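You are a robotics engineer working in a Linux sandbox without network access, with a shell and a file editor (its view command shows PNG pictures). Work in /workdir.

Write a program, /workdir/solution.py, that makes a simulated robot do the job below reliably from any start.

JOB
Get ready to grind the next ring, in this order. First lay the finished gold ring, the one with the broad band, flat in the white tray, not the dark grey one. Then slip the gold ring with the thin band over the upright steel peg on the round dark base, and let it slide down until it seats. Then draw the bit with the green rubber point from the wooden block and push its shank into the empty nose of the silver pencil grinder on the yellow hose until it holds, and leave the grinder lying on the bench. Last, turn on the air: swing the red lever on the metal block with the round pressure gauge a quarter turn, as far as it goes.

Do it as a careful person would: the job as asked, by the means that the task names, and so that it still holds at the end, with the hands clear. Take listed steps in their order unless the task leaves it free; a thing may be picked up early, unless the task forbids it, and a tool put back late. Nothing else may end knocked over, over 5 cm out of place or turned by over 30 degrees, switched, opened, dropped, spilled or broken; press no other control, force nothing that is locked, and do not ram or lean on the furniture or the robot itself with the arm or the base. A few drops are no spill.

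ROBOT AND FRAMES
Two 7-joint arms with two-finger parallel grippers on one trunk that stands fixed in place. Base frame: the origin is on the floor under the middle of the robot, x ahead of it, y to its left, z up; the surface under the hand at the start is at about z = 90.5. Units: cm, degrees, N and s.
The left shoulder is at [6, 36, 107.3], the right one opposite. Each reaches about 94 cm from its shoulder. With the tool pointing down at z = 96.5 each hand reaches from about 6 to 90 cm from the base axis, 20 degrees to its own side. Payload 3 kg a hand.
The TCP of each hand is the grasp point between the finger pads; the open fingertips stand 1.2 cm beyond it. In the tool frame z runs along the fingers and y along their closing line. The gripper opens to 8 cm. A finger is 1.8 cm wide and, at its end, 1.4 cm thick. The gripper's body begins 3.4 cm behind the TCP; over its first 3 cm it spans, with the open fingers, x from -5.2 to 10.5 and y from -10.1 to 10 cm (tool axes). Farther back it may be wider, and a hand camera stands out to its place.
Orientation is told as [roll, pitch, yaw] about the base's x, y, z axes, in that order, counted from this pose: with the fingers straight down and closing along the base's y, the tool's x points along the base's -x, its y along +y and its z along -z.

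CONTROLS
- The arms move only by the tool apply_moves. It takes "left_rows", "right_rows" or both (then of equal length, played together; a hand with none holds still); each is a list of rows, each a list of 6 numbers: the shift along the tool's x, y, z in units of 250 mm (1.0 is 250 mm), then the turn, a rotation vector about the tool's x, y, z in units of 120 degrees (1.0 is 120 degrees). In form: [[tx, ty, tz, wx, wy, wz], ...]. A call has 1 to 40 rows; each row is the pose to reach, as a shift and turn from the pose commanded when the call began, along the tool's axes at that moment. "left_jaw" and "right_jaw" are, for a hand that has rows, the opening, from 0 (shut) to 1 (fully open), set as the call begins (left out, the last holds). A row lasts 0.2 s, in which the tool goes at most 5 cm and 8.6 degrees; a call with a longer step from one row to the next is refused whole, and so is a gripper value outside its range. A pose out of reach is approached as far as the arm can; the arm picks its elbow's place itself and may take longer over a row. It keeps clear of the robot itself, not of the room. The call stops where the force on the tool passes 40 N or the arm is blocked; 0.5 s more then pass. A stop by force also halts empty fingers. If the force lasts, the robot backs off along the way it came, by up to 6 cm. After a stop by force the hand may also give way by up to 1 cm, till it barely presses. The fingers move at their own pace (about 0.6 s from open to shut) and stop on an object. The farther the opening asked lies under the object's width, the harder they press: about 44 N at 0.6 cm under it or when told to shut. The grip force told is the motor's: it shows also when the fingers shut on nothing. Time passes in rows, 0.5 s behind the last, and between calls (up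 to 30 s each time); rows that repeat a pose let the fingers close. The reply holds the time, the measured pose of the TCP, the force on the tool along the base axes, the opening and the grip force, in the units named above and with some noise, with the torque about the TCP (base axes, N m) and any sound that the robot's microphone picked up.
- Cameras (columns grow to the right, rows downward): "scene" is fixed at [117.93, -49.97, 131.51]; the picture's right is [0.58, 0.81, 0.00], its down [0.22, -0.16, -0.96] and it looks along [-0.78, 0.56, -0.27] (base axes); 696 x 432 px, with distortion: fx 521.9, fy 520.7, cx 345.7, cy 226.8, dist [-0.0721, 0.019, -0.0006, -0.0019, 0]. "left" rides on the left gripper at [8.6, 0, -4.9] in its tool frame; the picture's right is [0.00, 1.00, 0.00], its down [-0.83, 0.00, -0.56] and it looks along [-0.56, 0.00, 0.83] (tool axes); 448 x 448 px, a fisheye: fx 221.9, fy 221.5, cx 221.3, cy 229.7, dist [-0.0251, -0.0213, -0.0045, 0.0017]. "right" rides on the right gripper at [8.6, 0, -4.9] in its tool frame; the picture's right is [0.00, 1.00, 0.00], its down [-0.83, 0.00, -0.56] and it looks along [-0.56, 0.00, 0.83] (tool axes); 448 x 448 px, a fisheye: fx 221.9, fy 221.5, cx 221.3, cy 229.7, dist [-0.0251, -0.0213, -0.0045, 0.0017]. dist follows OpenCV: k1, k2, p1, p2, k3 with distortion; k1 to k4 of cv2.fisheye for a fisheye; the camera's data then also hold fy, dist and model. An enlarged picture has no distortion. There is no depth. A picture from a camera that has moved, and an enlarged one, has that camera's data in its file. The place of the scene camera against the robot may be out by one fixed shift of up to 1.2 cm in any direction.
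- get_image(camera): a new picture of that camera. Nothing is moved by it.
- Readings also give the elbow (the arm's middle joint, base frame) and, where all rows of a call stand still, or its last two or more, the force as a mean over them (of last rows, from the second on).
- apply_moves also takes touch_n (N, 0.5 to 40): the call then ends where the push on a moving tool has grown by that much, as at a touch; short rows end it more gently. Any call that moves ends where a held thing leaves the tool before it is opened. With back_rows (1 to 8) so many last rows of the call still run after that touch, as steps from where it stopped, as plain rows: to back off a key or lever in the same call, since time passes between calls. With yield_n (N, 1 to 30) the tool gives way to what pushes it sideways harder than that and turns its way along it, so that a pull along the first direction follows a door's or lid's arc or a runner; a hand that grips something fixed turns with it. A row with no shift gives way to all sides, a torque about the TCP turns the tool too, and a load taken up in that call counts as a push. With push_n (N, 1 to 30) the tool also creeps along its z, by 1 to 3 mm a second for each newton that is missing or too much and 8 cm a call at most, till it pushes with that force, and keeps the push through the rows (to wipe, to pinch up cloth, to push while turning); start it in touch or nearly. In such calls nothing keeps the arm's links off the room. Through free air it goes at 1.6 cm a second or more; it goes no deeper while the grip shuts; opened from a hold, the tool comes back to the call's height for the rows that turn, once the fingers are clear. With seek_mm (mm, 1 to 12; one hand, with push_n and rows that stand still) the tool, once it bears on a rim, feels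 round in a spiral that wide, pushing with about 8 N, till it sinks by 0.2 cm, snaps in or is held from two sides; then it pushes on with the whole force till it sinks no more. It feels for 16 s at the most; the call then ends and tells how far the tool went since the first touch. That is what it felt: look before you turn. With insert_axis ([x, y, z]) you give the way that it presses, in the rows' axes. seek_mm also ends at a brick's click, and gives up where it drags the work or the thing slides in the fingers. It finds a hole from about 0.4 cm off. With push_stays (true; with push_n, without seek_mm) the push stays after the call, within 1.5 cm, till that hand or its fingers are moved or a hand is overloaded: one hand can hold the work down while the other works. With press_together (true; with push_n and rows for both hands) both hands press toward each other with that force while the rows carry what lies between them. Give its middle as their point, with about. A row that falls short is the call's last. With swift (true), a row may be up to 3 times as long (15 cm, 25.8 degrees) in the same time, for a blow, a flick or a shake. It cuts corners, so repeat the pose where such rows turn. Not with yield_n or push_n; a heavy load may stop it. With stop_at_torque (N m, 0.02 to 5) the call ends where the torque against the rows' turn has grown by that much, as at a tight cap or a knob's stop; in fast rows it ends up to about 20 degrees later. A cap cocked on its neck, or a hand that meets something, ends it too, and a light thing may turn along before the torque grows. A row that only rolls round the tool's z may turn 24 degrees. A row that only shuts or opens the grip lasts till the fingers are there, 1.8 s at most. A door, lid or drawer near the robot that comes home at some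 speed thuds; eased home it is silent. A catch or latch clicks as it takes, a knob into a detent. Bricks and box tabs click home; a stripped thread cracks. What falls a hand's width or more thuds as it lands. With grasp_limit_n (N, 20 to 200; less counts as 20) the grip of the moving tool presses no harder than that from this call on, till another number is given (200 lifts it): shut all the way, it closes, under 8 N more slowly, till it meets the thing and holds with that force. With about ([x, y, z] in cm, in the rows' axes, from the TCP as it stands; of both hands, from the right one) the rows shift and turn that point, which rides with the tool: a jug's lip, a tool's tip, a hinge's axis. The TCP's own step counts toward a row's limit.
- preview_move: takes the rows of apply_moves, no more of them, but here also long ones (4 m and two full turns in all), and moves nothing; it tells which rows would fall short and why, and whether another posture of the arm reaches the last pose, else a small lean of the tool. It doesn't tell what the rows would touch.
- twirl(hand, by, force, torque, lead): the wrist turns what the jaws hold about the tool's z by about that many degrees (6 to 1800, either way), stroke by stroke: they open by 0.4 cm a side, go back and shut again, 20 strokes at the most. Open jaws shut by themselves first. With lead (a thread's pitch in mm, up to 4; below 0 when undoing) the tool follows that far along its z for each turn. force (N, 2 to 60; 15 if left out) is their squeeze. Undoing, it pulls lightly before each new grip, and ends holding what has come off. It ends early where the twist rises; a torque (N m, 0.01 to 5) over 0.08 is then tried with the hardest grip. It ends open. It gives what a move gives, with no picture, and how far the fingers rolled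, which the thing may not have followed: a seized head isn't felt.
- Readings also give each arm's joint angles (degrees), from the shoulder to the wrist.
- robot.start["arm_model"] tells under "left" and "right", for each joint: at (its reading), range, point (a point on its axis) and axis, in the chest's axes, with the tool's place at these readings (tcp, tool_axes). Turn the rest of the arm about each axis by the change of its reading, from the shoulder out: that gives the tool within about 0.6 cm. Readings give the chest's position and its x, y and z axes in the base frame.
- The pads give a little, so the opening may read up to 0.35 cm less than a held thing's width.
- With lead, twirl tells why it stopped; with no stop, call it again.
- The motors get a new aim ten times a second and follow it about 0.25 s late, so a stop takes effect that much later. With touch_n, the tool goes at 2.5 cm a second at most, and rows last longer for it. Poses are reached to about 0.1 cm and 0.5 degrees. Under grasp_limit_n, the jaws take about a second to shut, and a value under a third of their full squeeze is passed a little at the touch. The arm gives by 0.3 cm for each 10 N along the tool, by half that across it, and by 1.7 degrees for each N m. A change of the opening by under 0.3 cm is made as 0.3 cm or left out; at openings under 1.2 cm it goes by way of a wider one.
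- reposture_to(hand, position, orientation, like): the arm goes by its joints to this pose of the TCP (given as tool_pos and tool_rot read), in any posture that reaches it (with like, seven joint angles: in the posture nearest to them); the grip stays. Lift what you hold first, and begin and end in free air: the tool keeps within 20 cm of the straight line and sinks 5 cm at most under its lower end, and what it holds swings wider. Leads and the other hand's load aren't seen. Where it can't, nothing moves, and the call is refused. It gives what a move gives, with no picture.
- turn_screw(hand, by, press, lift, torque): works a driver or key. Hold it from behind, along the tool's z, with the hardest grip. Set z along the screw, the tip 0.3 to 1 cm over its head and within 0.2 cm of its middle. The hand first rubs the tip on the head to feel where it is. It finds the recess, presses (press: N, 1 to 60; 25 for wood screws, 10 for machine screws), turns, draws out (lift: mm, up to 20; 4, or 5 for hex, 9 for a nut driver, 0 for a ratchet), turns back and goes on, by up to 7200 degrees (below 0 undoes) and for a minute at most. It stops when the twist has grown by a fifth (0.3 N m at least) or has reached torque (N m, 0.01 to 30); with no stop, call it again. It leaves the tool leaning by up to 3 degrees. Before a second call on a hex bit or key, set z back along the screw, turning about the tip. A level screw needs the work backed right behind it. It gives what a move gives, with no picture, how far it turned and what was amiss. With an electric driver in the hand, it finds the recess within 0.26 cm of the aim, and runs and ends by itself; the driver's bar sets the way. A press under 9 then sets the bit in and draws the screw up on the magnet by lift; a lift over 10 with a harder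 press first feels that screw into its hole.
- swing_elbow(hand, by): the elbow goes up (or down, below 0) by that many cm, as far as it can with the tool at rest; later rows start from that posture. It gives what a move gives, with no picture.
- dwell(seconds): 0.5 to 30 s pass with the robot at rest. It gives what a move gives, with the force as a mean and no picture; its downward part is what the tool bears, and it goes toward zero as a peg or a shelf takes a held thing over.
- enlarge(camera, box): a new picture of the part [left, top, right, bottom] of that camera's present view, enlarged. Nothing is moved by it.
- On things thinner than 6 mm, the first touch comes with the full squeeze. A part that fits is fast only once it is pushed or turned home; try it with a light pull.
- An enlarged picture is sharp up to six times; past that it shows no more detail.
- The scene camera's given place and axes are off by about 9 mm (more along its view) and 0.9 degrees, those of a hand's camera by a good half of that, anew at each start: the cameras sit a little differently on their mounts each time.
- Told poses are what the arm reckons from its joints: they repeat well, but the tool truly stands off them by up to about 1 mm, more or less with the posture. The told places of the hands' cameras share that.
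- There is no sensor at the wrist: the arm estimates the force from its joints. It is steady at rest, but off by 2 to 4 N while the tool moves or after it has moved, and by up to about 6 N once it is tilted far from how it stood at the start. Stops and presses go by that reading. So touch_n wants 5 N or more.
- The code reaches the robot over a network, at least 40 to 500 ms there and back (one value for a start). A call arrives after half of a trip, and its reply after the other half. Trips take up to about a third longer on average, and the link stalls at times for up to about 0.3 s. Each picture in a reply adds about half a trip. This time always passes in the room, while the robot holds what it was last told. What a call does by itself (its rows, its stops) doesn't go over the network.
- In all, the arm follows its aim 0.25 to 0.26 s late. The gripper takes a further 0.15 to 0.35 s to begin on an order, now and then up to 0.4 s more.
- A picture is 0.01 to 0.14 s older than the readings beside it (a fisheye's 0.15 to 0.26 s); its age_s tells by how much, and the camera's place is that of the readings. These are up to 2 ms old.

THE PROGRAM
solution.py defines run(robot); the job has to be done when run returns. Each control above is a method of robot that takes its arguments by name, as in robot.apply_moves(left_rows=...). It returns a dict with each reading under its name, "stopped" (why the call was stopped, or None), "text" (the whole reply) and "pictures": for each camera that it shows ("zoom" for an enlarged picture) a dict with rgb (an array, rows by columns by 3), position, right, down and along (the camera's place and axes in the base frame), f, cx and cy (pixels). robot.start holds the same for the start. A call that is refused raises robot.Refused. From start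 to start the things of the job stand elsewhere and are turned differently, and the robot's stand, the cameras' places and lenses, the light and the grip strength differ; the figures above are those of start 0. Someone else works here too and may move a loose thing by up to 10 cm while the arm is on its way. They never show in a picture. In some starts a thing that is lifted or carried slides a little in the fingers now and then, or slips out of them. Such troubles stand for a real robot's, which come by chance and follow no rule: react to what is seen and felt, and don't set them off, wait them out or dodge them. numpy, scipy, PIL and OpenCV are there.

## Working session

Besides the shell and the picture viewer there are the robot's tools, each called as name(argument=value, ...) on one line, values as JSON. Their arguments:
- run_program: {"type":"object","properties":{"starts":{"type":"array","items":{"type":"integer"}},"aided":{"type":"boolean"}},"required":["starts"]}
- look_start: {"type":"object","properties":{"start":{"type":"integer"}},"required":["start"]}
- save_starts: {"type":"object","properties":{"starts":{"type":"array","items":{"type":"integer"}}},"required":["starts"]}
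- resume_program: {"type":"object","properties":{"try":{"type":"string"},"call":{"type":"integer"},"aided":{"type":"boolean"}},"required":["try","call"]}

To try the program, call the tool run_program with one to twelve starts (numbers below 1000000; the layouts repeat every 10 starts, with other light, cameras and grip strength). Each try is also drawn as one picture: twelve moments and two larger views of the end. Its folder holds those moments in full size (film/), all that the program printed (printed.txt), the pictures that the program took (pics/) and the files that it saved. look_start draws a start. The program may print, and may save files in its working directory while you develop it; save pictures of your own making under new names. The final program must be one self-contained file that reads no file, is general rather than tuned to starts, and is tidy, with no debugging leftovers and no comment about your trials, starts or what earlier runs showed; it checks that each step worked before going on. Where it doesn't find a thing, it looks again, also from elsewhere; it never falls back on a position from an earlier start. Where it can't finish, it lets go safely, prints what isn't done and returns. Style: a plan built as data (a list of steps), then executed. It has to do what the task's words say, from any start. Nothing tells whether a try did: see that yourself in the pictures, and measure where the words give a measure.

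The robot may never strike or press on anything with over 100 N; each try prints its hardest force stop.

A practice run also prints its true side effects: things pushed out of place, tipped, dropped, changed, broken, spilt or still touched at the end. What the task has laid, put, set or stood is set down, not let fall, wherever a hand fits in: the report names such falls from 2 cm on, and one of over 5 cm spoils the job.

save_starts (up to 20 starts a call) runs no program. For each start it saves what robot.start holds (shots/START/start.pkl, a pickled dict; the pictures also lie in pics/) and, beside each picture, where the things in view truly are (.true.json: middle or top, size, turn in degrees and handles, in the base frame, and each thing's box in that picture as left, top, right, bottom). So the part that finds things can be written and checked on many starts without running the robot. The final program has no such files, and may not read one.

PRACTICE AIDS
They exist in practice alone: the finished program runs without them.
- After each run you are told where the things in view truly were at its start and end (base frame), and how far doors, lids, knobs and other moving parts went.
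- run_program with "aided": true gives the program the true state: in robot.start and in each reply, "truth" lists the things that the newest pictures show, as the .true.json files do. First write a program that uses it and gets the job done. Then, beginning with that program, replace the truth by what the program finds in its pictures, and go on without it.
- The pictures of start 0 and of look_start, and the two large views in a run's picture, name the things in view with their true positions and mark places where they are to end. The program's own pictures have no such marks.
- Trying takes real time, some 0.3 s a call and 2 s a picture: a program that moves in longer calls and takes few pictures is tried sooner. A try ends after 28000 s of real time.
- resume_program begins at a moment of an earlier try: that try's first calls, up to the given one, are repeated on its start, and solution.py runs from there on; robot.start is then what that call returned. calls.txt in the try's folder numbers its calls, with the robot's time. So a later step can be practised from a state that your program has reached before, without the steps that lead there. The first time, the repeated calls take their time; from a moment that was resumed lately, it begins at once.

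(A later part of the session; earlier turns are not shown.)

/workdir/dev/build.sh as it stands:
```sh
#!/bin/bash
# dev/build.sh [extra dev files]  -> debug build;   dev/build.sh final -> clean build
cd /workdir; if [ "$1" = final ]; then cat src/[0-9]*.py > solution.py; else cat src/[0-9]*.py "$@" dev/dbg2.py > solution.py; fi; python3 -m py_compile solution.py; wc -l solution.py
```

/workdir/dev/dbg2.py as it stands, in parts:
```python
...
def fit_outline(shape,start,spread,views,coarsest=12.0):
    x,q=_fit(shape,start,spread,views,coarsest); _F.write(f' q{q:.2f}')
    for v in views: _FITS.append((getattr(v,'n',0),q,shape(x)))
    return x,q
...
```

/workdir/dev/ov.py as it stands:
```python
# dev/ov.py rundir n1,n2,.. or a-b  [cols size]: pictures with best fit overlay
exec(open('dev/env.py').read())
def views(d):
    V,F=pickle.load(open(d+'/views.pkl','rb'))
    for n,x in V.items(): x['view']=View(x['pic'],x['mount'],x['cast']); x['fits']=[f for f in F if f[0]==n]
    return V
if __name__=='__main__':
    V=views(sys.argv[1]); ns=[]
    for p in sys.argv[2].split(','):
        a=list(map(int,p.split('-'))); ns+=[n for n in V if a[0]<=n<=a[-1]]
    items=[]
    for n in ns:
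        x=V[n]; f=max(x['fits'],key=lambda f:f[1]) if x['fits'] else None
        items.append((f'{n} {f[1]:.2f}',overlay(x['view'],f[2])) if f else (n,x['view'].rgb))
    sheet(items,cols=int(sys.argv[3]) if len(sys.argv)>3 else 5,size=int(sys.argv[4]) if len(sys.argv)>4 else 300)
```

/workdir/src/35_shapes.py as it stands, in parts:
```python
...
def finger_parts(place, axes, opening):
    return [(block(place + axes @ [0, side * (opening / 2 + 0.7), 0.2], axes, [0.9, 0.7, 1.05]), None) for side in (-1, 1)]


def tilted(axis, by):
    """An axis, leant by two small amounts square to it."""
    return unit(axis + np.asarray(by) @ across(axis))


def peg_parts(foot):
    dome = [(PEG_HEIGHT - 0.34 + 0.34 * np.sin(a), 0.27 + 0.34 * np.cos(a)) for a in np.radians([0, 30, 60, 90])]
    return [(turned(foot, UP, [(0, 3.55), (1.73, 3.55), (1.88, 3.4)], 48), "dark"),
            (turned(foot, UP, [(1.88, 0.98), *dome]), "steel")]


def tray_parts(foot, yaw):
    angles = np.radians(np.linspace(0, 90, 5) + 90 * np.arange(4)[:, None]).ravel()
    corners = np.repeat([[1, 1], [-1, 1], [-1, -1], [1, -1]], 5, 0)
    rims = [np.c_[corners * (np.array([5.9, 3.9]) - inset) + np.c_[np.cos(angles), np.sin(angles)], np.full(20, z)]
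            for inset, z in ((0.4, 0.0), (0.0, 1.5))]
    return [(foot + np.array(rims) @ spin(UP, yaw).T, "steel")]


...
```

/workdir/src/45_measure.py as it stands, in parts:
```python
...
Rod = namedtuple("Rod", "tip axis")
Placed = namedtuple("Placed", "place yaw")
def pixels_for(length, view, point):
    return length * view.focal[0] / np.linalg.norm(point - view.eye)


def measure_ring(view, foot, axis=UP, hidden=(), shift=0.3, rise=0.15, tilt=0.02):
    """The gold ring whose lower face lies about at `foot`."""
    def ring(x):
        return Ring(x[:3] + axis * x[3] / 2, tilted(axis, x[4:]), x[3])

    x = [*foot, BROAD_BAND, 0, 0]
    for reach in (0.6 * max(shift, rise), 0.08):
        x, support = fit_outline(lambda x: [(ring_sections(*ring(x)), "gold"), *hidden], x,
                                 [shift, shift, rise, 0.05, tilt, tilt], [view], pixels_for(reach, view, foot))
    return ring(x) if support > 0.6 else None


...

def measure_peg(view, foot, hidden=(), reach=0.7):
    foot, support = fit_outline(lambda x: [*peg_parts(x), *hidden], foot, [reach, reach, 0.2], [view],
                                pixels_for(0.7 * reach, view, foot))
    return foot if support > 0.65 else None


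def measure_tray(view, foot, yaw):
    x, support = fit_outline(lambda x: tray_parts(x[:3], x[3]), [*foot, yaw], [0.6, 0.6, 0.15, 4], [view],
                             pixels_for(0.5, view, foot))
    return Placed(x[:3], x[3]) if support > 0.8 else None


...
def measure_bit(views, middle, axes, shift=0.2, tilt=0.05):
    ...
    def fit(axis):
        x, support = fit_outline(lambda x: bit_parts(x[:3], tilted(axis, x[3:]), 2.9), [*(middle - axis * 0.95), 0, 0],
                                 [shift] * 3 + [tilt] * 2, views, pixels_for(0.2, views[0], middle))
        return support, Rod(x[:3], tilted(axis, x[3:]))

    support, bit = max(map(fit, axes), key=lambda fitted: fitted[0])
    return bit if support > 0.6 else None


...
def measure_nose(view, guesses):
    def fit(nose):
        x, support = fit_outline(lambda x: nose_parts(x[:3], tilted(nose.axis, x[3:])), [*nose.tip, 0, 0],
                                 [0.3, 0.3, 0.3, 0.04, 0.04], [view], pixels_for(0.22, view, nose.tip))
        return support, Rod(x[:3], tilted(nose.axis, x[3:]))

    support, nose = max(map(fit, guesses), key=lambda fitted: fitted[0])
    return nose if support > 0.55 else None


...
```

```bash
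cd /workdir && sed -n 74,92p runs/015_start30/dbg.txt | cut -c1-160; sed -n 115,134p runs/015_start30/dbg.txt | cut -c1-160
```

```text
    search (([50.5  46.75 91.75] 0))
59 L {'left_rows': 5} [56.19, 8.4, 102.05] [0.3, -0.3, -40.1] F[-0.2, 1.0, -0.4] w1.99   t 109.2
60 L {'left_rows': 17} [50.51, 46.73, 102.04] [0.1, 0.6, 0.0] F[0.1, 0.0, 1.0] w1.99   t 113.7
61 enlarge {'camera': 'left', 'box': [91, 89, 341, 339]}
    search (([49.25 47.25 91.75] 0))
 q0.80    measure_tray ([49.12 46.41 90.59] -1.30)
62 enlarge {'camera': 'left', 'box': [165, 273, 257, 365]}
 q0.98 q0.98    measure_ring ([ 50.68  46.75 101.12] [-0.    0.01  1.  ] 0.68)
63 L {'left_rows': 2} [48.93, 46.43, 102.08] [-0.2, 0.2, -0.1] F[1.4, 1.3, 0.1] w1.99   t 116.9
64 L {'touch_n': 8.0, 'left_rows': 19} [48.93, 46.38, 93.2] [-0.2, 0.2, -0.1] F[0.7, 1.5, 0.1] w1.99   t 121.7
65 L {'touch_n': 6.0, 'left_rows': 10} [49.0, 46.38, 92.19] [-0.2, 0.2, -0.1] F[0.9, 1.2, -0.6] w1.99 stopped in row 7 (left hand): the force on the tool change
66 L {'left_rows': 3, 'left_jaw': 0.41} [49.0, 46.38, 92.19] [-0.2, 0.2, -0.1] F[0.8, 1.0, -1.0] w3.28   t 125.9
67 L {'left_rows': 6} [48.99, 46.31, 102.06] [-0.2, 0.2, -0.1] F[0.6, 0.0, -1.0] w3.28   t 128.1
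68 L {'left_rows': 2} [49.12, 46.47, 102.03] [-0.2, 0.2, -0.1] F[0.3, 0.7, -0.5] w3.28   t 129.5
69 enlarge {'camera': 'left', 'box': [91, 85, 341, 335]}
    search (([49.12 47.16 91.75] 0))
 q0.83    measure_tray ([48.97 46.49 90.53] -1.25)
70 enlarge {'camera': 'left', 'box': [177, 171, 255, 249]}
    search (([49.1  46.63 90.85] 0))
    search (([47.4  -6.8  92.35] 0) ([44.6  -5.6  92.35] 0))
83 L {'left_rows': 5} [59.94, 22.04, 102.04] [-0.1, -0.3, 69.9] F[0.9, -0.1, 0.7] w1.96   t 158.0
84 L {'left_rows': 14} [47.5, -6.82, 102.07] [-0.3, 0.1, 0.3] F[0.2, 1.7, 0.9] w1.96   t 161.9
85 enlarge {'camera': 'left', 'box': [130, 139, 302, 311]}
    search (([46.2  -6.6  92.35] 0))
 q0.91    measure_peg [48.23 -6.94 90.55]
86 enlarge {'camera': 'left', 'box': [165, 273, 257, 365]}
 q1.00 q1.00    measure_ring ([ 47.55  -6.75 101.08] [0. 0. 1.] 0.39)
87 L {'left_rows': 2} [48.16, -6.98, 101.64] [-0.2, 0.1, 0.3] F[-1.1, -0.2, 0.1] w1.96   t 165.2
88 L {'left_rows': 2} [48.23, -7.05, 101.64] [-0.3, 0.1, 0.3] F[-1.0, -0.1, 0.2] w1.96   t 166.7
89 L {'left_rows': 2} [48.16, -7.01, 101.66] [-0.3, 0.1, 0.3] F[-0.4, -0.1, -0.1] w1.96   t 168.1
90 L {'touch_n': 6.0, 'left_rows': 16} [48.19, -7.02, 97.31] [-0.2, 0.1, 0.3] F[0.9, 0.7, 1.5] w1.96   t 172.2
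91 L {'left_rows': 3, 'left_jaw': 0.41} [48.2, -7.02, 97.33] [-0.3, 0.1, 0.3] F[1.0, 0.7, 1.6] w3.25   t 174.2
92 L {'left_rows': 4} [48.18, -7.01, 102.0] [-0.3, 0.1, 0.3] F[1.3, 1.2, -0.4] w3.25   t 176.0
    search (([47.4  -6.8  92.35] 0) ([44.6  -5.6  92.35] 0))
93 L {'left_rows': 2} [47.38, -6.82, 102.09] [0.1, -0.3, -0.2] F[0.8, 0.5, 0.0] w3.25   t 177.5
94 enlarge {'camera': 'left', 'box': [129, 140, 301, 312]}
    search (([46.2  -6.6  92.35] 0))
 q0.88    measure_peg [48.23 -6.97 90.54]
95 enlarge {'camera': 'left', 'box': [178, 217, 246, 285]}
```

```bash
cd /workdir && python3 dev/ov.py runs/015_start30 61,69,85,94 4 440
```

```text
(no output)
```

View /workdir/v/a.png

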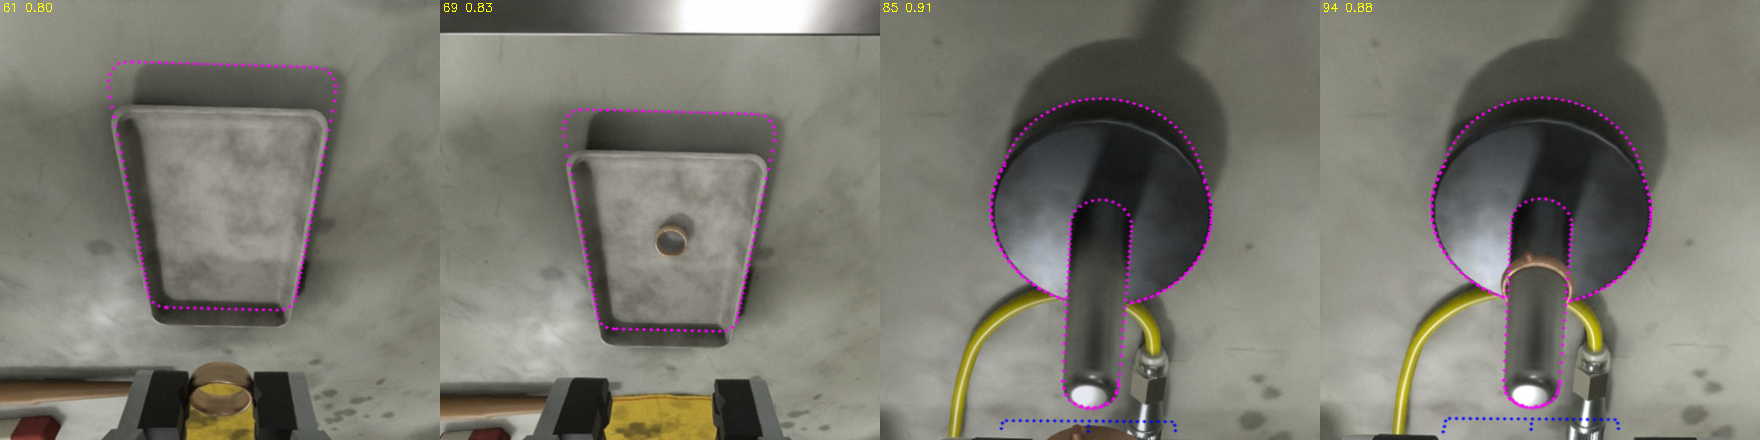

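```bash
cd /workdir && python3 - <<'E'
import re
p='src/45_measure.py'; s=open(p).read()
s=s.replace('''def measure_ring(view, foot''','''def best_of(fits, enough):
    """The best supported of these (result, support) pairs, if it has enough."""
    best, most = None, enough
    for result, support in fits:
        if support > most:
            best, most = result, support
        if most > 0.97:
            break
    return best


def around(point, step):
    """A point and its neighbours on the level, nearest first."""
    shifts = sorted(((x, y, 0) for x in (0, -1, 1) for y in (0, -1, 1)), key=np.linalg.norm)
    return point + step * np.array(shifts)


def measure_ring(view, foot''',1)
s=s.replace('''def measure_peg(view, foot, hidden=(), reach=0.7):
    foot, support = fit_outline(lambda x: [*peg_parts(x), *hidden], foot, [reach, reach, 0.2], [view],
                                pixels_for(0.7 * reach, view, foot))
    return foot if support > 0.65 else None


def measure_tray(view, foot, yaw):
    x, support = fit_outline(lambda x: tray_parts(x[:3], x[3]), [*foot, yaw], [0.6, 0.6, 0.15, 4], [view],
                             pixels_for(0.5, view, foot))
    return Placed(x[:3], x[3]) if support > 0.8 else None
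''','''def measure_peg(view, foot, hidden):
    return best_of((fit_outline(lambda x: [*peg_parts(x), *hidden], start, [0.7, 0.7, 0.2], [view],
                                pixels_for(0.5, view, foot)) for start in around(foot, 1.5)[:5]), 0.7)


def measure_tray(view, foot, yaw):
    x = best_of((fit_outline(lambda x: tray_parts(x[:3], x[3]), [*start, yaw], [0.6, 0.6, 0.15, 4], [view],
                             pixels_for(0.5, view, foot)) for start in around(foot, 1.4)), 0.8)
    return None if x is None else Placed(x[:3], x[3])
''')
s=s.replace('''        return support, Rod(x[:3], tilted(axis, x[3:]))

    support, bit = max(map(fit, axes), key=lambda fitted: fitted[0])
    return bit if support > 0.6 else None
''','''        return Rod(x[:3], tilted(axis, x[3:])), support

    return best_of(map(fit, axes), 0.6)
''')
s=s.replace('''        return support, Rod(x[:3], tilted(nose.axis, x[3:]))

    support, nose = max(map(fit, guesses), key=lambda fitted: fitted[0])
    return nose if support > 0.55 else None
''','''        return Rod(x[:3], tilted(nose.axis, x[3:])), support

    return best_of(map(fit, guesses), 0.55)
''')
open(p,'w').write(s)
E
cat > dev/t1.py <<'E'
exec(open('dev/ov.py').read().split("if __name__")[0])
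V=views('runs/015_start30')
for n,st in ((61,[49.25,47.25]),(69,[49.12,47.16])):
    t=time.time(); print(measure_tray(V[n]['view'],np.r_[st,V[n]['bench']],0),time.time()-t)
for n in (85,94):
    x=V[n]; t=time.time(); print(measure_peg(x['view'],np.r_[46.2,-6.6,x['bench']],finger_parts(x['place'],x['axes'],0.0)),time.time()-t)
E
python3 dev/t1.py; dev/build.sh
```

```text
Placed(place=array([50.66, 46.37, 90.63]), yaw=np.float64(-1.3565531577900978)) 0.14304733276367188
Placed(place=array([50.63, 46.46, 90.57]), yaw=np.float64(-1.1790368352367335)) 0.24335503578186035
[48.23 -6.94 90.55] 0.7031722068786621
[48.23 -6.97 90.54] 0.6861321926116943
1369 solution.py
```

run_program(starts=[31,32,33,34,35,36,37,38,39])

```text
start 31: the program ran to its end; ended at 511 s after 327 calls; force stops 0; side effects: rubber bit tipped; picture: runs/016_start31/film.png
truly, at the start (base frame, cm): broad cast ring middle [33.7, 30.2, 90.8], turned 93.0 degrees; white ring tray top [41.9, 50.5, 90.8], turned -162.0 degrees; rough ring middle [42.9, 15.4, 90.7], turned -112.0 degrees; steel ring peg top [38.4, 5.8, 94.4], turned -19.0 degrees; pencil air grinder middle [57.5, -0.2, 91.5], turned 80.0 degrees; red air cock middle [64.0, -23.8, 96.7], turned to 0.0 degrees (shut 0.0, open 90.0); cotton polishing mop middle [66.0, -40.6, 102.0], turned to 0.0 degrees (shut 0.0, open 360.0); yellow grinder hose middle [66.2, -11.8, 91.8]; knurled throttle collar middle [55.2, -0.1, 91.4], turned to 0.0 degrees (shut 0.0, open 90.0); wooden ring stick middle [61.8, 36.0, 91.6], turned 94.0 degrees; red rouge bar middle [70.0, 29.0, 91.6], turned 100.0 degrees; steel ring peg middle [38.4, 5.8, 94.7], turned -19.0 degrees; white felt bob middle [76.0, 20.0, 93.5],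 turned 90.0 degrees; blow gun trigger middle [62.2, 8.7, 91.4], turned to -0.0 degrees (shut 0.0, open 14.0); blue blow gun hose middle [71.8, 0.2, 91.0]; blue blow gun middle [64.6, 11.5, 91.4], turned 90.0 degrees
truly, at the end (base frame, cm): broad cast ring middle [41.6, 50.8, 91.2], turned 163.0 degrees; white ring tray top [42.0, 50.8, 90.8], turned -162.0 degrees; rough ring middle [38.5, 5.8, 95.4], turned -22.0 degrees; steel ring peg top [38.4, 5.8, 94.4], turned -19.0 degrees; pencil air grinder middle [57.5, -0.2, 91.5], turned 79.0 degrees; red air cock middle [64.0, -23.8, 96.7], turned to 0.0 degrees (shut 0.0, open 90.0); wooden ring stick middle [61.8, 36.0, 91.6], turned 94.0 degrees; red rouge bar middle [70.0, 29.0, 91.6], turned 100.0 degrees; white ring tray middle [42.0, 50.8, 91.3], turned -162.0 degrees; yellow polishing cloth middle [70.2, 50.2, 90.6], its own corners [[79.0, 41.8, 90.6], [78.6, 58.5, 90.7], [61.9, 58.3, 90.8], [62.2, 41.7, 90.6]], 100% lying open; white felt bob middle [76.1, 20.3, 93.5], turned 90.0 degrees; cotton polishing mop middle [66.0, -40.6, 102.0], turned to 0.0 degrees (shut 0.0, open 360.0); vice jaw middle [33.2, -52.0, 97.5], slid to -0.0 (shut 0.0, open 8.0); blow gun trigger middle [62.2, 8.7, 91.4], turned to -0.0 degrees (shut 0.0, open 14.0); blue blow gun middle [64.6, 11.5, 91.4], turned 90.0 degrees; wooden bit block middle [76.1, 17.2, 91.5], turned 90.0 degrees
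truly, parts that move: red air cock turns from 0 (shut) to 90 (open) degrees: 0 at the start, 0 to 0 on the way, 0 at the end; cotton polishing mop turns from 0 (shut) to 360 (open) degrees: 0 at the start, 0 to 0 on the way, 0 at the end; knurled throttle collar turns from 0 (shut) to 90 (open) degrees: 0 at the start, 0 to 0.1 on the way, 0 at the end; blow gun trigger turns from 0 (shut) to 14 (open) degrees: -0 at the start, -0 to -0 on the way, -0 at the end; vice jaw slides from 0 (shut) to 80 (open) mm: -0 at the start, -0 to -0 on the way, -0 at the end; vice screw bar turns from 0 (shut) to 200 (open) degrees: -0 at the start, -0 to -0 on the way, -0 at the end; bench scale tare button slides from 0 (shut) to 2 (open) mm: -0 at the start, -0 to -0 on the way, -0 at the end; press ram slides from 0 (shut) to 42 (open) mm: 0 at the start, 0 to 0 on the way, 0 at the end
Setback while trying to push the green bit into the grinder's nose: the left hand stopped: stopped in row 4 (left hand): the held thing left the tool; the commanded pose is now the measured one
Setback while trying to push the green bit into the grinder's nose: the green bit can't be found
Setback while trying to push the green bit into the grinder's nose: the green bit can't be found
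Setback while trying to push the green bit into the grinder's nose: the green bit can't be found
Setback while trying to push the green bit into the grinder's nose: the green bit can't be found
Not done: push the green bit into the grinder's nose; leave the grinder lying on the bench; turn on the air

start 32: the program ran to its end; ended at 312 s after 169 calls; force stops 0; side effects: none; picture: runs/016_start32/film.png
truly, at the start (base frame, cm): broad cast ring middle [57.4, 31.3, 90.8], turned 157.0 degrees; white ring tray top [53.0, 48.7, 90.8], turned -6.0 degrees; rough ring middle [52.5, 29.1, 90.7], turned 154.0 degrees; steel ring peg top [46.7, 4.6, 94.4], turned 23.0 degrees; pencil air grinder middle [67.5, -5.2, 91.5], turned 80.0 degrees; red air cock middle [74.0, -28.8, 96.7], turned to 0.0 degrees (shut 0.0, open 90.0); wooden ring stick middle [71.8, 31.0, 91.6], turned 94.0 degrees; red rouge bar middle [80.0, 24.0, 91.6], turned 100.0 degrees; white ring tray middle [53.0, 48.7, 91.3], turned -6.0 degrees; yellow polishing cloth middle [80.2, 45.2, 90.6], its own corners [[89.0, 36.8, 90.6], [88.6, 53.5, 90.7], [71.9, 53.3, 90.8], [72.2, 36.7, 90.6]], 100% lying open; white felt bob middle [86.0, 15.0, 93.5], turned 90.0 degrees; steel ring peg middle [46.7, 4.6, 94.7], turned 23.0 degrees; blow gun trigger middle [72.2, 3.7, 91.4], turned to -0.0 degrees (shut 0.0, open 14.0); green rubber point middle [86.1, 9.1, 93.6], turned 90.0 degrees; blue blow gun middle [74.6, 6.5, 91.4], turned 90.0 degrees; wooden bit block middle [86.0, 12.0, 91.5], turned 90.0 degrees
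truly, at the end (base frame, cm): broad cast ring middle [52.8, 49.0, 91.2], turned 157.0 degrees; white ring tray top [53.0, 48.7, 90.8], turned -6.0 degrees; rough ring middle [46.6, 4.6, 95.4], turned 165.0 degrees; steel ring peg top [46.7, 4.6, 94.4], turned 23.0 degrees; pencil air grinder middle [67.4, -5.0, 91.5], turned 80.0 degrees; red air cock middle [75.8, -27.0, 96.7], turned to 90.0 degrees (shut 0.0, open 90.0); white ring tray middle [53.0, 48.7, 91.3], turned -6.0 degrees; wooden ring stick middle [71.8, 31.0, 91.6], turned 94.0 degrees; steel ring peg middle [46.7, 4.6, 94.7], turned 23.0 degrees; red rouge bar middle [80.0, 24.0, 91.6], turned 100.0 degrees; vice jaw middle [43.2, -57.0, 97.5], slid to -0.0 (shut 0.0, open 8.0); yellow polishing cloth middle [80.2, 45.2, 90.6], its own corners [[89.0, 36.8, 90.6], [88.6, 53.5, 90.7], [71.9, 53.3, 90.8], [72.2, 36.7, 90.6]], 100% lying open; vice screw bar middle [35.7, -57.0, 95.1], turned to -0.0 degrees (shut 0.0, open 200.0); blow gun trigger middle [72.2, 3.7, 91.4], turned to -0.0 degrees (shut 0.0, open 14.0); cotton polishing mop middle [76.0, -45.6, 102.0], turned to 0.0 degrees (shut 0.0, open 360.0); white felt bob middle [86.2, 15.5, 93.5], turned 89.0 degrees
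truly, parts that move: red air cock turns from 0 (shut) to 90 (open) degrees: 0 at the start, 0 to 90 on the way, 90 at the end; blow gun trigger turns from 0 (shut) to 14 (open) degrees: -0 at the start, -0 to -0 on the way, -0 at the end; vice jaw slides from 0 (shut) to 80 (open) mm: -0 at the start, -0 to -0 on the way, -0 at the end; vice screw bar turns from 0 (shut) to 200 (open) degrees: -0 at the start, -0 to -0 on the way, -0 at the end; cotton polishing mop turns from 0 (shut) to 360 (open) degrees: 0 at the start, 0 to 0 on the way, 0 at the end; knurled throttle collar turns from 0 (shut) to 90 (open) degrees: 0 at the start, 0 to 0.1 on the way, 0 at the end; press ram slides from 0 (shut) to 42 (open) mm: 0 at the start, 0 to 0 on the way, 0 at the end; bench scale tare button slides from 0 (shut) to 2 (open) mm: -0 at the start, -0 to -0 on the way, -0 at the end
All done.

start 33: the program ran to its end; ended at 292 s after 165 calls; force stops 0; side effects: none; picture: runs/016_start33/film.png
truly, at the start (base frame, cm): broad cast ring middle [43.7, 10.6, 90.8], turned -29.0 degrees; white ring tray top [43.1, 42.1, 90.8], turned 48.0 degrees; rough ring middle [52.9, 9.2, 90.7], turned -98.0 degrees; steel ring peg top [55.0, 22.5, 94.4], turned -154.0 degrees; pencil air grinder middle [62.5, -0.2, 91.5], turned 80.0 degrees; red air cock middle [69.0, -23.8, 96.7], turned to 0.0 degrees (shut 0.0, open 90.0); steel ring peg middle [55.0, 22.5, 94.7], turned -154.0 degrees; wooden ring stick middle [66.8, 36.0, 91.6], turned 94.0 degrees; cotton polishing mop middle [71.0, -40.6, 102.0], turned to 0.0 degrees (shut 0.0, open 360.0); white ring tray middle [43.1, 42.1, 91.3], turned 48.0 degrees; red rouge bar middle [75.0,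 29.0, 91.6], turned 100.0 degrees; white felt bob middle [81.0, 20.0, 93.5], turned 90.0 degrees; yellow polishing cloth middle [75.2, 50.2, 90.6], its own corners [[84.0, 41.8, 90.6], [83.6, 58.5, 90.7], [66.9, 58.3, 90.8], [67.2, 41.7, 90.6]], 100% lying open; blow gun trigger middle [67.2, 8.7, 91.4], turned to -0.0 degrees (shut 0.0, open 14.0); yellow grinder hose middle [71.2, -11.8, 91.8]; blue blow gun middle [69.6, 11.5, 91.4], turned 90.0 degrees
truly, at the end (base frame, cm): broad cast ring middle [43.0, 42.0, 91.2], turned -19.0 degrees; white ring tray top [43.1, 42.1, 90.8], turned 48.0 degrees; rough ring middle [54.9, 22.5, 95.4], turned -169.0 degrees; steel ring peg top [55.0, 22.5, 94.4], turned -154.0 degrees; pencil air grinder middle [62.8, -0.1, 91.5], turned 80.0 degrees; red air cock middle [70.8, -22.0, 96.7], turned to 90.0 degrees (shut 0.0, open 90.0); steel ring peg middle [55.0, 22.5, 94.7], turned -154.0 degrees; white ring tray middle [43.1, 42.1, 91.3], turned 48.0 degrees; wooden ring stick middle [66.8, 36.0, 91.6], turned 94.0 degrees; red rouge bar middle [75.0, 29.0, 91.6], turned 100.0 degrees; vice jaw middle [38.2, -52.0, 97.5], slid to -0.0 (shut 0.0, open 8.0); yellow polishing cloth middle [75.2, 50.2, 90.6], its own corners [[84.0, 41.8, 90.6], [83.6, 58.5, 90.7], [66.9, 58.3, 90.8], [67.2, 41.7, 90.6]], 100% lying open; blow gun trigger middle [67.2, 8.6, 91.4], turned to -0.0 degrees (shut 0.0, open 14.0); vice screw bar middle [30.7, -52.0, 95.1], turned to -0.0 degrees (shut 0.0, open 200.0); white felt bob middle [81.0, 20.4, 93.5], turned 92.0 degrees; cotton polishing mop middle [71.0, -40.6, 102.0], turned to 0.0 degrees (shut 0.0, open 360.0)
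truly, parts that move: red air cock turns from 0 (shut) to 90 (open) degrees: 0 at the start, 0 to 90 on the way, 90 at the end; cotton polishing mop turns from 0 (shut) to 360 (open) degrees: 0 at the start, 0 to 0 on the way, 0 at the end; blow gun trigger turns from 0 (shut) to 14 (open) degrees: -0 at the start, -0 to -0 on the way, -0 at the end; vice jaw slides from 0 (shut) to 80 (open) mm: -0 at the start, -0 to -0 on the way, -0 at the end; vice screw bar turns from 0 (shut) to 200 (open) degrees: -0 at the start, -0 to -0 on the way, -0 at the end; knurled throttle collar turns from 0 (shut) to 90 (open) degrees: 0 at the start, 0 to 0 on the way, 0 at the end; blue cleaner button slides from 0 (shut) to 2 (open) mm: -0 at the start, -0 to -0 on the way, -0 at the end
All done.

start 34: the program ran to its end; ended at 330 s after 170 calls; force stops 0; side effects: none; picture: runs/016_start34/film.png
truly, at the start (base frame, cm): broad cast ring middle [48.1, 15.8, 90.8], turned -10.0 degrees; white ring tray top [51.1, 47.1, 90.8], turned -98.0 degrees; rough ring middle [41.5, 20.6, 90.7], turned -155.0 degrees; steel ring peg top [48.7, -8.0, 94.4], turned 92.0 degrees; pencil air grinder middle [62.5, -10.2, 91.5], turned 80.0 degrees; red air cock middle [69.0, -33.8, 96.7], turned to 0.0 degrees (shut 0.0, open 90.0); knurled throttle collar middle [60.2, -10.1, 91.4], turned to 0.0 degrees (shut 0.0, open 90.0); steel ring peg middle [48.7, -8.0, 94.7], turned 92.0 degrees; yellow grinder hose middle [71.2, -21.8, 91.8]; cotton polishing mop middle [71.0, -50.6, 102.0], turned to 0.0 degrees (shut 0.0, open 360.0)
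truly, at the end (base frame, cm): broad cast ring middle [51.0, 47.2, 91.2], turned 10.0 degrees; white ring tray top [51.1, 47.1, 90.8], turned -98.0 degrees; rough ring middle [48.6, -8.0, 95.4], turned -166.0 degrees; steel ring peg top [48.7, -8.0, 94.4], turned 92.0 degrees; pencil air grinder middle [62.8, -10.1, 91.5], turned 81.0 degrees; red air cock middle [70.8, -32.0, 96.7], turned to 90.0 degrees (shut 0.0, open 90.0); white ring tray middle [51.1, 47.1, 91.3], turned -98.0 degrees; wooden ring stick middle [66.8, 26.0, 91.6], turned 94.0 degrees; yellow polishing cloth middle [75.2, 40.2, 90.6], its own corners [[84.0, 31.8, 90.6], [83.6, 48.5, 90.7], [66.9, 48.3, 90.8], [67.2, 31.7, 90.6]], 100% lying open; red rouge bar middle [75.0, 19.0, 91.6], turned 100.0 degrees; steel ring peg middle [48.7, -8.0, 94.7], turned 92.0 degrees; vice jaw middle [38.2, -62.0, 97.5], slid to -0.0 (shut 0.0, open 8.0); cotton polishing mop middle [71.0, -50.6, 102.0], turned to 0.0 degrees (shut 0.0, open 360.0); knurled throttle collar middle [60.5, -10.0, 91.4], turned to 0.0 degrees (shut 0.0, open 90.0); white felt bob middle [81.0, 10.0, 93.5], turned 92.0 degrees; press ram middle [88.0, 56.0, 104.2], slid to 0.0 (shut 0.0, open 4.2)
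truly, parts that move: red air cock turns from 0 (shut) to 90 (open) degrees: 0 at the start, 0 to 90 on the way, 90 at the end; knurled throttle collar turns from 0 (shut) to 90 (open) degrees: 0 at the start, 0 to 0 on the way, 0 at the end; cotton polishing mop turns from 0 (shut) to 360 (open) degrees: 0 at the start, 0 to 0 on the way, 0 at the end; vice jaw slides from 0 (shut) to 80 (open) mm: -0 at the start, -0 to -0 on the way, -0 at the end; vice screw bar turns from 0 (shut) to 200 (open) degrees: -0 at the start, -0 to -0 on the way, -0 at the end; blow gun trigger turns from 0 (shut) to 14 (open) degrees: -0 at the start, -0 to -0 on the way, -0 at the end; press ram slides from 0 (shut) to 42 (open) mm: 0 at the start, 0 to 0 on the way, 0 at the end; bench scale tare button slides from 0 (shut) to 2 (open) mm: -0 at the start, -0 to -0 on the way, -0 at the end
All done.

start 35: the program ran to its end; ended at 289 s after 169 calls; force stops 0; side effects: none; picture: runs/016_start35/film.png
truly, at the start (base frame, cm): broad cast ring middle [57.8, 10.7, 90.8], turned 71.0 degrees; white ring tray top [47.9, 37.8, 90.8], turned 154.0 degrees; rough ring middle [48.5, 21.4, 90.7], turned 154.0 degrees; steel ring peg top [45.6, 8.4, 94.4], turned 77.0 degrees; pencil air grinder middle [62.5, -5.2, 91.5], turned 80.0 degrees; red air cock middle [69.0, -28.8, 96.7], turned to 0.0 degrees (shut 0.0, open 90.0); steel ring peg middle [45.6, 8.4, 94.7], turned 77.0 degrees; cotton polishing mop middle [71.0, -45.6, 102.0], turned to 0.0 degrees (shut 0.0, open 360.0); wooden ring stick middle [66.8, 31.0, 91.6], turned 94.0 degrees; white ring tray middle [47.9, 37.8, 91.3], turned 154.0 degrees; yellow grinder hose middle [71.2,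 -16.8, 91.8]; knurled throttle collar middle [60.2, -5.1, 91.4], turned to 0.0 degrees (shut 0.0, open 90.0); blow gun trigger middle [67.2, 3.7, 91.4], turned to -0.0 degrees (shut 0.0, open 14.0); red rouge bar middle [75.0, 24.0, 91.6], turned 100.0 degrees; blue blow gun middle [69.6, 6.5, 91.4], turned 90.0 degrees; white felt bob middle [81.0, 15.0, 93.5], turned 90.0 degrees
truly, at the end (base frame, cm): broad cast ring middle [47.9, 38.0, 91.2], turned 11.0 degrees; white ring tray top [47.9, 37.8, 90.8], turned 155.0 degrees; rough ring middle [45.5, 8.4, 95.4], turned 164.0 degrees; steel ring peg top [45.6, 8.4, 94.4], turned 77.0 degrees; pencil air grinder middle [62.8, -4.9, 91.5], turned 80.0 degrees; red air cock middle [70.8, -27.0, 96.7], turned to 90.0 degrees (shut 0.0, open 90.0); white ring tray middle [47.9, 37.8, 91.3], turned 155.0 degrees; wooden ring stick middle [66.8, 31.0, 91.6], turned 94.0 degrees; red rouge bar middle [75.0, 24.0, 91.6], turned 100.0 degrees; steel ring peg middle [45.6, 8.4, 94.7], turned 77.0 degrees; yellow polishing cloth middle [75.2, 45.2, 90.6], its own corners [[84.0, 36.8, 90.6], [83.6, 53.5, 90.7], [66.9, 53.3, 90.8], [67.2, 36.7, 90.6]], 100% lying open; vice jaw middle [38.2, -57.0, 97.5], slid to -0.0 (shut 0.0, open 8.0); cotton polishing mop middle [71.0, -45.6, 102.0], turned to 0.0 degrees (shut 0.0, open 360.0); white felt bob middle [81.1, 15.0, 93.5], turned 90.0 degrees; vice screw bar middle [30.7, -57.0, 95.1], turned to -0.0 degrees (shut 0.0, open 200.0); blow gun trigger middle [67.2, 3.6, 91.4], turned to -0.0 degrees (shut 0.0, open 14.0)
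truly, parts that move: red air cock turns from 0 (shut) to 90 (open) degrees: 0 at the start, 0 to 90 on the way, 90 at the end; cotton polishing mop turns from 0 (shut) to 360 (open) degrees: 0 at the start, 0 to 0 on the way, 0 at the end; knurled throttle collar turns from 0 (shut) to 90 (open) degrees: 0 at the start, 0 to 0 on the way, -0 at the end; blow gun trigger turns from 0 (shut) to 14 (open) degrees: -0 at the start, -0 to -0 on the way, -0 at the end; vice jaw slides from 0 (shut) to 80 (open) mm: -0 at the start, -0 to -0 on the way, -0 at the end; vice screw bar turns from 0 (shut) to 200 (open) degrees: -0 at the start, -0 to -0 on the way, -0 at the end; press ram slides from 0 (shut) to 42 (open) mm: 0 at the start, 0 to 0 on the way, 0 at the end; blue cleaner button slides from 0 (shut) to 2 (open) mm: -0 at the start, -0 to -0 on the way, -0 at the end
All done.

start 36: the program ran to its end; ended at 256 s after 168 calls; force stops 0; side effects: none; picture: runs/016_start36/film.png
truly, at the start (base frame, cm): broad cast ring middle [46.5, 23.2, 90.8], turned 10.0 degrees; white ring tray top [46.1, 33.8, 90.8], turned -8.0 degrees; rough ring middle [45.7, -5.8, 90.7], turned 51.0 degrees; steel ring peg top [44.6, 5.2, 94.4], turned 47.0 degrees; pencil air grinder middle [62.5, -5.2, 91.5], turned 80.0 degrees; red air cock middle [69.0, -28.7, 96.7], turned to 0.0 degrees (shut 0.0, open 90.0); cotton polishing mop middle [71.0, -45.5, 102.0], turned to 0.0 degrees (shut 0.0, open 360.0); yellow grinder hose middle [71.3, -16.8, 91.8]; knurled throttle collar middle [60.2, -5.1, 91.4], turned to 0.0 degrees (shut 0.0, open 90.0); wooden ring stick middle [66.8, 31.0, 91.6], turned 94.0 degrees; red rouge bar middle [75.0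, 24.0, 91.6], turned 100.0 degrees; white ring tray middle [46.1, 33.8, 91.3], turned -8.0 degrees; white felt bob middle [81.0, 15.0, 93.5], turned 90.0 degrees
truly, at the end (base frame, cm): broad cast ring middle [46.0, 34.0, 91.2], turned 9.0 degrees; white ring tray top [46.1, 34.0, 90.8], turned -8.0 degrees; rough ring middle [44.7, 5.3, 95.4], turned -7.0 degrees; steel ring peg top [44.6, 5.3, 94.4], turned 47.0 degrees; pencil air grinder middle [62.8, -4.9, 91.5], turned 79.0 degrees; red air cock middle [70.8, -27.0, 96.7], turned to 90.0 degrees (shut 0.0, open 90.0); white ring tray middle [46.1, 34.0, 91.3], turned -8.0 degrees; wooden ring stick middle [66.8, 31.0, 91.6], turned 94.0 degrees; red rouge bar middle [75.0, 24.0, 91.6], turned 100.0 degrees; yellow polishing cloth middle [75.2, 45.3, 90.6], its own corners [[84.0, 36.8, 90.6], [83.6, 53.6, 90.7], [66.9, 53.4, 90.8], [67.2, 36.7, 90.6]], 100% lying open; steel ring peg middle [44.6, 5.3, 94.7], turned 47.0 degrees; vice jaw middle [38.2, -57.0, 97.5], slid to -0.0 (shut 0.0, open 8.0); cotton polishing mop middle [71.0, -45.5, 102.0], turned to 0.0 degrees (shut 0.0, open 360.0); white felt bob middle [80.9, 15.4, 93.5], turned 90.0 degrees; blow gun trigger middle [67.2, 3.7, 91.4], turned to -0.0 degrees (shut 0.0, open 14.0); vice screw bar middle [30.7, -57.0, 95.1], turned to -0.0 degrees (shut 0.0, open 200.0)
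truly, parts that move: red air cock turns from 0 (shut) to 90 (open) degrees: 0 at the start, 0 to 90 on the way, 90 at the end; cotton polishing mop turns from 0 (shut) to 360 (open) degrees: 0 at the start, 0 to 0 on the way, 0 at the end; knurled throttle collar turns from 0 (shut) to 90 (open) degrees: 0 at the start, 0 to 0 on the way, 0 at the end; vice jaw slides from 0 (shut) to 80 (open) mm: -0 at the start, -0 to -0 on the way, -0 at the end; vice screw bar turns from 0 (shut) to 200 (open) degrees: -0 at the start, -0 to -0 on the way, -0 at the end; blow gun trigger turns from 0 (shut) to 14 (open) degrees: -0 at the start, -0 to -0 on the way, -0 at the end; press ram slides from 0 (shut) to 42 (open) mm: 0 at the start, 0 to 0 on the way, 0 at the end; blue cleaner button slides from 0 (shut) to 2 (open) mm: -0 at the start, -0 to -0 on the way, -0 at the end
All done.

start 37: the program ran to its end; ended at 293 s after 170 calls; force stops 0; side effects: none; picture: runs/016_start37/film.png
truly, at the start (base frame, cm): broad cast ring middle [35.0, 40.0, 90.8], turned 12.0 degrees; white ring tray top [50.0, 41.6, 90.8], turned -80.0 degrees; rough ring middle [53.2, 6.7, 90.7], turned -176.0 degrees; steel ring peg top [45.9, 25.5, 94.4], turned 102.0 degrees; pencil air grinder middle [57.5, -5.2, 91.5], turned 80.0 degrees; red air cock middle [64.0, -28.8, 96.7], turned to 0.0 degrees (shut 0.0, open 90.0); steel ring peg middle [45.9, 25.5, 94.7], turned 102.0 degrees; wooden ring stick middle [61.8, 31.0, 91.6], turned 94.0 degrees; red rouge bar middle [70.0, 24.0, 91.6], turned 100.0 degrees; white ring tray middle [50.0, 41.6, 91.3], turned -80.0 degrees; knurled throttle collar middle [55.2, -5.1, 91.4], turned to 0.0 degrees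 (shut 0.0, open 90.0); white felt bob middle [76.0, 15.0, 93.5], turned 90.0 degrees; blow gun trigger middle [62.2, 3.7, 91.4], turned to -0.0 degrees (shut 0.0, open 14.0); blue blow gun middle [64.6, 6.5, 91.4], turned 90.0 degrees; green rubber point middle [76.1, 9.1, 93.6], turned 90.0 degrees; yellow grinder hose middle [66.2, -16.8, 91.8]
truly, at the end (base frame, cm): broad cast ring middle [49.8, 41.9, 91.2], turned 22.0 degrees; white ring tray top [50.0, 41.6, 90.8], turned -80.0 degrees; rough ring middle [45.8, 25.5, 95.4], turned -178.0 degrees; steel ring peg top [45.9, 25.5, 94.4], turned 102.0 degrees; pencil air grinder middle [58.0, -5.0, 91.6], turned 81.0 degrees; red air cock middle [65.8, -27.0, 96.7], turned to 90.0 degrees (shut 0.0, open 90.0); white ring tray middle [50.0, 41.6, 91.3], turned -80.0 degrees; steel ring peg middle [45.9, 25.5, 94.7], turned 102.0 degrees; wooden ring stick middle [61.8, 31.0, 91.6], turned 94.0 degrees; red rouge bar middle [70.0, 24.0, 91.6], turned 100.0 degrees; yellow polishing cloth middle [70.2, 45.2, 90.6], its own corners [[79.0, 36.8, 90.6], [78.6, 53.5, 90.7], [61.9, 53.3, 90.8], [62.2, 36.7, 90.6]], 100% lying open; cotton polishing mop middle [66.0, -45.6, 102.0], turned to 0.0 degrees (shut 0.0, open 360.0); white felt bob middle [76.0, 15.3, 93.5], turned 90.0 degrees; vice jaw middle [33.2, -57.0, 97.5], slid to -0.0 (shut 0.0, open 8.0); blow gun trigger middle [62.2, 3.6, 91.4], turned to -0.0 degrees (shut 0.0, open 14.0); wooden bit block middle [76.1, 12.3, 91.5], turned 90.0 degrees
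truly, parts that move: red air cock turns from 0 (shut) to 90 (open) degrees: 0 at the start, 0 to 90 on the way, 90 at the end; knurled throttle collar turns from 0 (shut) to 90 (open) degrees: 0 at the start, 0 to 0 on the way, 0 at the end; blow gun trigger turns from 0 (shut) to 14 (open) degrees: -0 at the start, -0 to -0 on the way, -0 at the end; cotton polishing mop turns from 0 (shut) to 360 (open) degrees: 0 at the start, 0 to 0 on the way, 0 at the end; vice jaw slides from 0 (shut) to 80 (open) mm: -0 at the start, -0 to -0 on the way, -0 at the end; vice screw bar turns from 0 (shut) to 200 (open) degrees: -0 at the start, -0 to -0 on the way, -0 at the end; press ram slides from 0 (shut) to 42 (open) mm: 0 at the start, 0 to 0 on the way, 0 at the end; press lever turns from 0 (shut) to 110 (open) degrees: -0 at the start, -0 to -0 on the way, -0 at the end
All done.

start 38: the program ran to its end; ended at 275 s after 166 calls; force stops 1, the hardest at 40 N; side effects: none; picture: runs/016_start38/film.png
truly, at the start (base frame, cm): broad cast ring middle [46.5, 13.9, 90.8], turned 70.0 degrees; white ring tray top [48.2, 33.0, 90.8], turned -158.0 degrees; rough ring middle [49.8, 2.9, 90.7], turned 125.0 degrees; steel ring peg top [36.9, 1.9, 94.4], turned 91.0 degrees; pencil air grinder middle [57.5, -10.2, 91.5], turned 80.0 degrees; red air cock middle [64.0, -33.7, 96.7], turned to 0.0 degrees (shut 0.0, open 90.0); wooden ring stick middle [61.8, 26.0, 91.6], turned 94.0 degrees; cotton polishing mop middle [66.0, -50.5, 102.0], turned to 0.0 degrees (shut 0.0, open 360.0); steel ring peg middle [36.9, 1.9, 94.7], turned 91.0 degrees; white ring tray middle [48.2, 33.0, 91.3], turned -158.0 degrees; yellow grinder hose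 middle [66.3, -21.8, 91.8]; red rouge bar middle [70.0, 19.0, 91.6], turned 100.0 degrees; knurled throttle collar middle [55.2, -10.1, 91.4], turned to 0.0 degrees (shut 0.0, open 90.0); blow gun trigger middle [62.2, -1.3, 91.4], turned to -0.0 degrees (shut 0.0, open 14.0); blue blow gun middle [64.6, 1.5, 91.4], turned 90.0 degrees; white felt bob middle [76.0, 10.0, 93.5], turned 90.0 degrees
truly, at the end (base frame, cm): broad cast ring middle [48.0, 33.1, 91.2], turned 10.0 degrees; white ring tray top [48.2, 33.1, 90.8], turned -158.0 degrees; rough ring middle [36.8, 1.9, 95.4], turned 165.0 degrees; steel ring peg top [36.9, 1.9, 94.4], turned 91.0 degrees; pencil air grinder middle [57.8, -10.3, 91.4], turned 80.0 degrees; red air cock middle [65.8, -32.0, 96.7], turned to 90.0 degrees (shut 0.0, open 90.0); white ring tray middle [48.2, 33.1, 91.3], turned -158.0 degrees; wooden ring stick middle [61.8, 26.0, 91.6], turned 94.0 degrees; yellow polishing cloth middle [70.2, 40.3, 90.6], its own corners [[79.0, 31.8, 90.6], [78.6, 48.6, 90.7], [61.9, 48.4, 90.8], [62.2, 31.7, 90.6]], 100% lying open; red rouge bar middle [70.0, 19.0, 91.6], turned 100.0 degrees; cotton polishing mop middle [66.0, -50.5, 102.0], turned to 0.0 degrees (shut 0.0, open 360.0); white felt bob middle [76.0, 10.0, 93.5], turned 93.0 degrees; press ram middle [83.0, 56.0, 104.2], slid to 0.0 (shut 0.0, open 4.2); knurled throttle collar middle [55.5, -10.2, 91.4], turned to 0.0 degrees (shut 0.0, open 90.0); yellow grinder hose middle [66.8, -21.6, 91.7]; steel ring peg middle [36.9, 1.9, 94.7], turned 91.0 degrees
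truly, parts that move: red air cock turns from 0 (shut) to 90 (open) degrees: 0 at the start, 0 to 90 on the way, 90 at the end; cotton polishing mop turns from 0 (shut) to 360 (open) degrees: 0 at the start, 0 to 0 on the way, 0 at the end; knurled throttle collar turns from 0 (shut) to 90 (open) degrees: 0 at the start, 0 to 0 on the way, 0 at the end; blow gun trigger turns from 0 (shut) to 14 (open) degrees: -0 at the start, -0 to -0 on the way, -0 at the end; vice jaw slides from 0 (shut) to 80 (open) mm: -0 at the start, -0 to -0 on the way, -0 at the end; press ram slides from 0 (shut) to 42 (open) mm: 0 at the start, 0 to 0 on the way, 0 at the end; bench scale tare button slides from 0 (shut) to 2 (open) mm: -0 at the start, -0 to -0 on the way, -0 at the end; press lever turns from 0 (shut) to 110 (open) degrees: -0 at the start, -0 to -0 on the way, -0 at the end
All done.

start 39: the program ran to its end; ended at 259 s after 169 calls; force stops 0; side effects: none; picture: runs/016_start39/film.png
truly, at the start (base frame, cm): broad cast ring middle [40.3, 40.5, 90.8], turned -16.0 degrees; white ring tray top [52.6, 49.6, 90.8], turned -89.0 degrees; rough ring middle [46.4, 24.3, 90.7], turned -56.0 degrees; steel ring peg top [44.0, 5.9, 94.4], turned 83.0 degrees; pencil air grinder middle [57.5, -5.2, 91.5], turned 80.0 degrees; red air cock middle [64.0, -28.7, 96.7], turned to 0.0 degrees (shut 0.0, open 90.0); yellow grinder hose middle [66.3, -16.8, 91.8]; knurled throttle collar middle [55.2, -5.1, 91.4], turned to 0.0 degrees (shut 0.0, open 90.0); cotton polishing mop middle [66.0, -45.5, 102.0], turned to 0.0 degrees (shut 0.0, open 360.0); blue blow gun hose middle [71.8, -4.8, 91.0]; blow gun trigger middle [62.2, 3.7, 91.4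], turned to -0.0 degrees (shut 0.0, open 14.0); wooden ring stick middle [61.8, 31.0, 91.6], turned 94.0 degrees; blue blow gun middle [64.6, 6.5, 91.4], turned 90.0 degrees; white ring tray middle [52.6, 49.6, 91.3], turned -89.0 degrees; steel ring peg middle [44.0, 5.9, 94.7], turned 83.0 degrees
truly, at the end (base frame, cm): broad cast ring middle [50.9, 50.6, 91.2], turned 0.0 degrees; white ring tray top [52.6, 49.6, 90.8], turned -89.0 degrees; rough ring middle [44.1, 5.9, 95.4], turned -17.0 degrees; steel ring peg top [44.0, 5.9, 94.4], turned 83.0 degrees; pencil air grinder middle [57.8, -5.3, 91.4], turned 80.0 degrees; red air cock middle [65.8, -27.0, 96.7], turned to 90.0 degrees (shut 0.0, open 90.0); wooden ring stick middle [61.8, 31.0, 91.6], turned 94.0 degrees; white ring tray middle [52.6, 49.6, 91.3], turned -89.0 degrees; red rouge bar middle [70.0, 24.0, 91.6], turned 100.0 degrees; yellow polishing cloth middle [70.2, 45.3, 90.6], its own corners [[79.0, 36.8, 90.6], [78.6, 53.6, 90.7], [61.9, 53.4, 90.8], [62.2, 36.7, 90.6]], 100% lying open; cotton polishing mop middle [66.0, -45.5, 102.0], turned to 0.0 degrees (shut 0.0, open 360.0); white felt bob middle [76.0, 15.3, 93.5], turned 91.0 degrees; steel ring peg middle [44.0, 5.9, 94.7], turned 83.0 degrees; vice jaw middle [33.2, -57.0, 97.5], slid to -0.0 (shut 0.0, open 8.0); blow gun trigger middle [62.2, 3.7, 91.4], turned to -0.0 degrees (shut 0.0, open 14.0); wooden bit block middle [76.1, 12.3, 91.5], turned 90.0 degrees
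truly, parts that move: red air cock turns from 0 (shut) to 90 (open) degrees: 0 at the start, 0 to 90 on the way, 90 at the end; knurled throttle collar turns from 0 (shut) to 90 (open) degrees: 0 at the start, 0 to 0 on the way, 0 at the end; cotton polishing mop turns from 0 (shut) to 360 (open) degrees: 0 at the start, 0 to 0 on the way, 0 at the end; blow gun trigger turns from 0 (shut) to 14 (open) degrees: -0 at the start, -0 to -0 on the way, -0 at the end; vice jaw slides from 0 (shut) to 80 (open) mm: -0 at the start, -0 to -0 on the way, -0 at the end; vice screw bar turns from 0 (shut) to 200 (open) degrees: -0 at the start, -0 to -0 on the way, -0 at the end; press ram slides from 0 (shut) to 42 (open) mm: 0 at the start, 0 to 0 on the way, 0 at the end; press lever turns from 0 (shut) to 110 (open) degrees: -0 at the start, -0 to -0 on the way, -0 at the end
All done.
```

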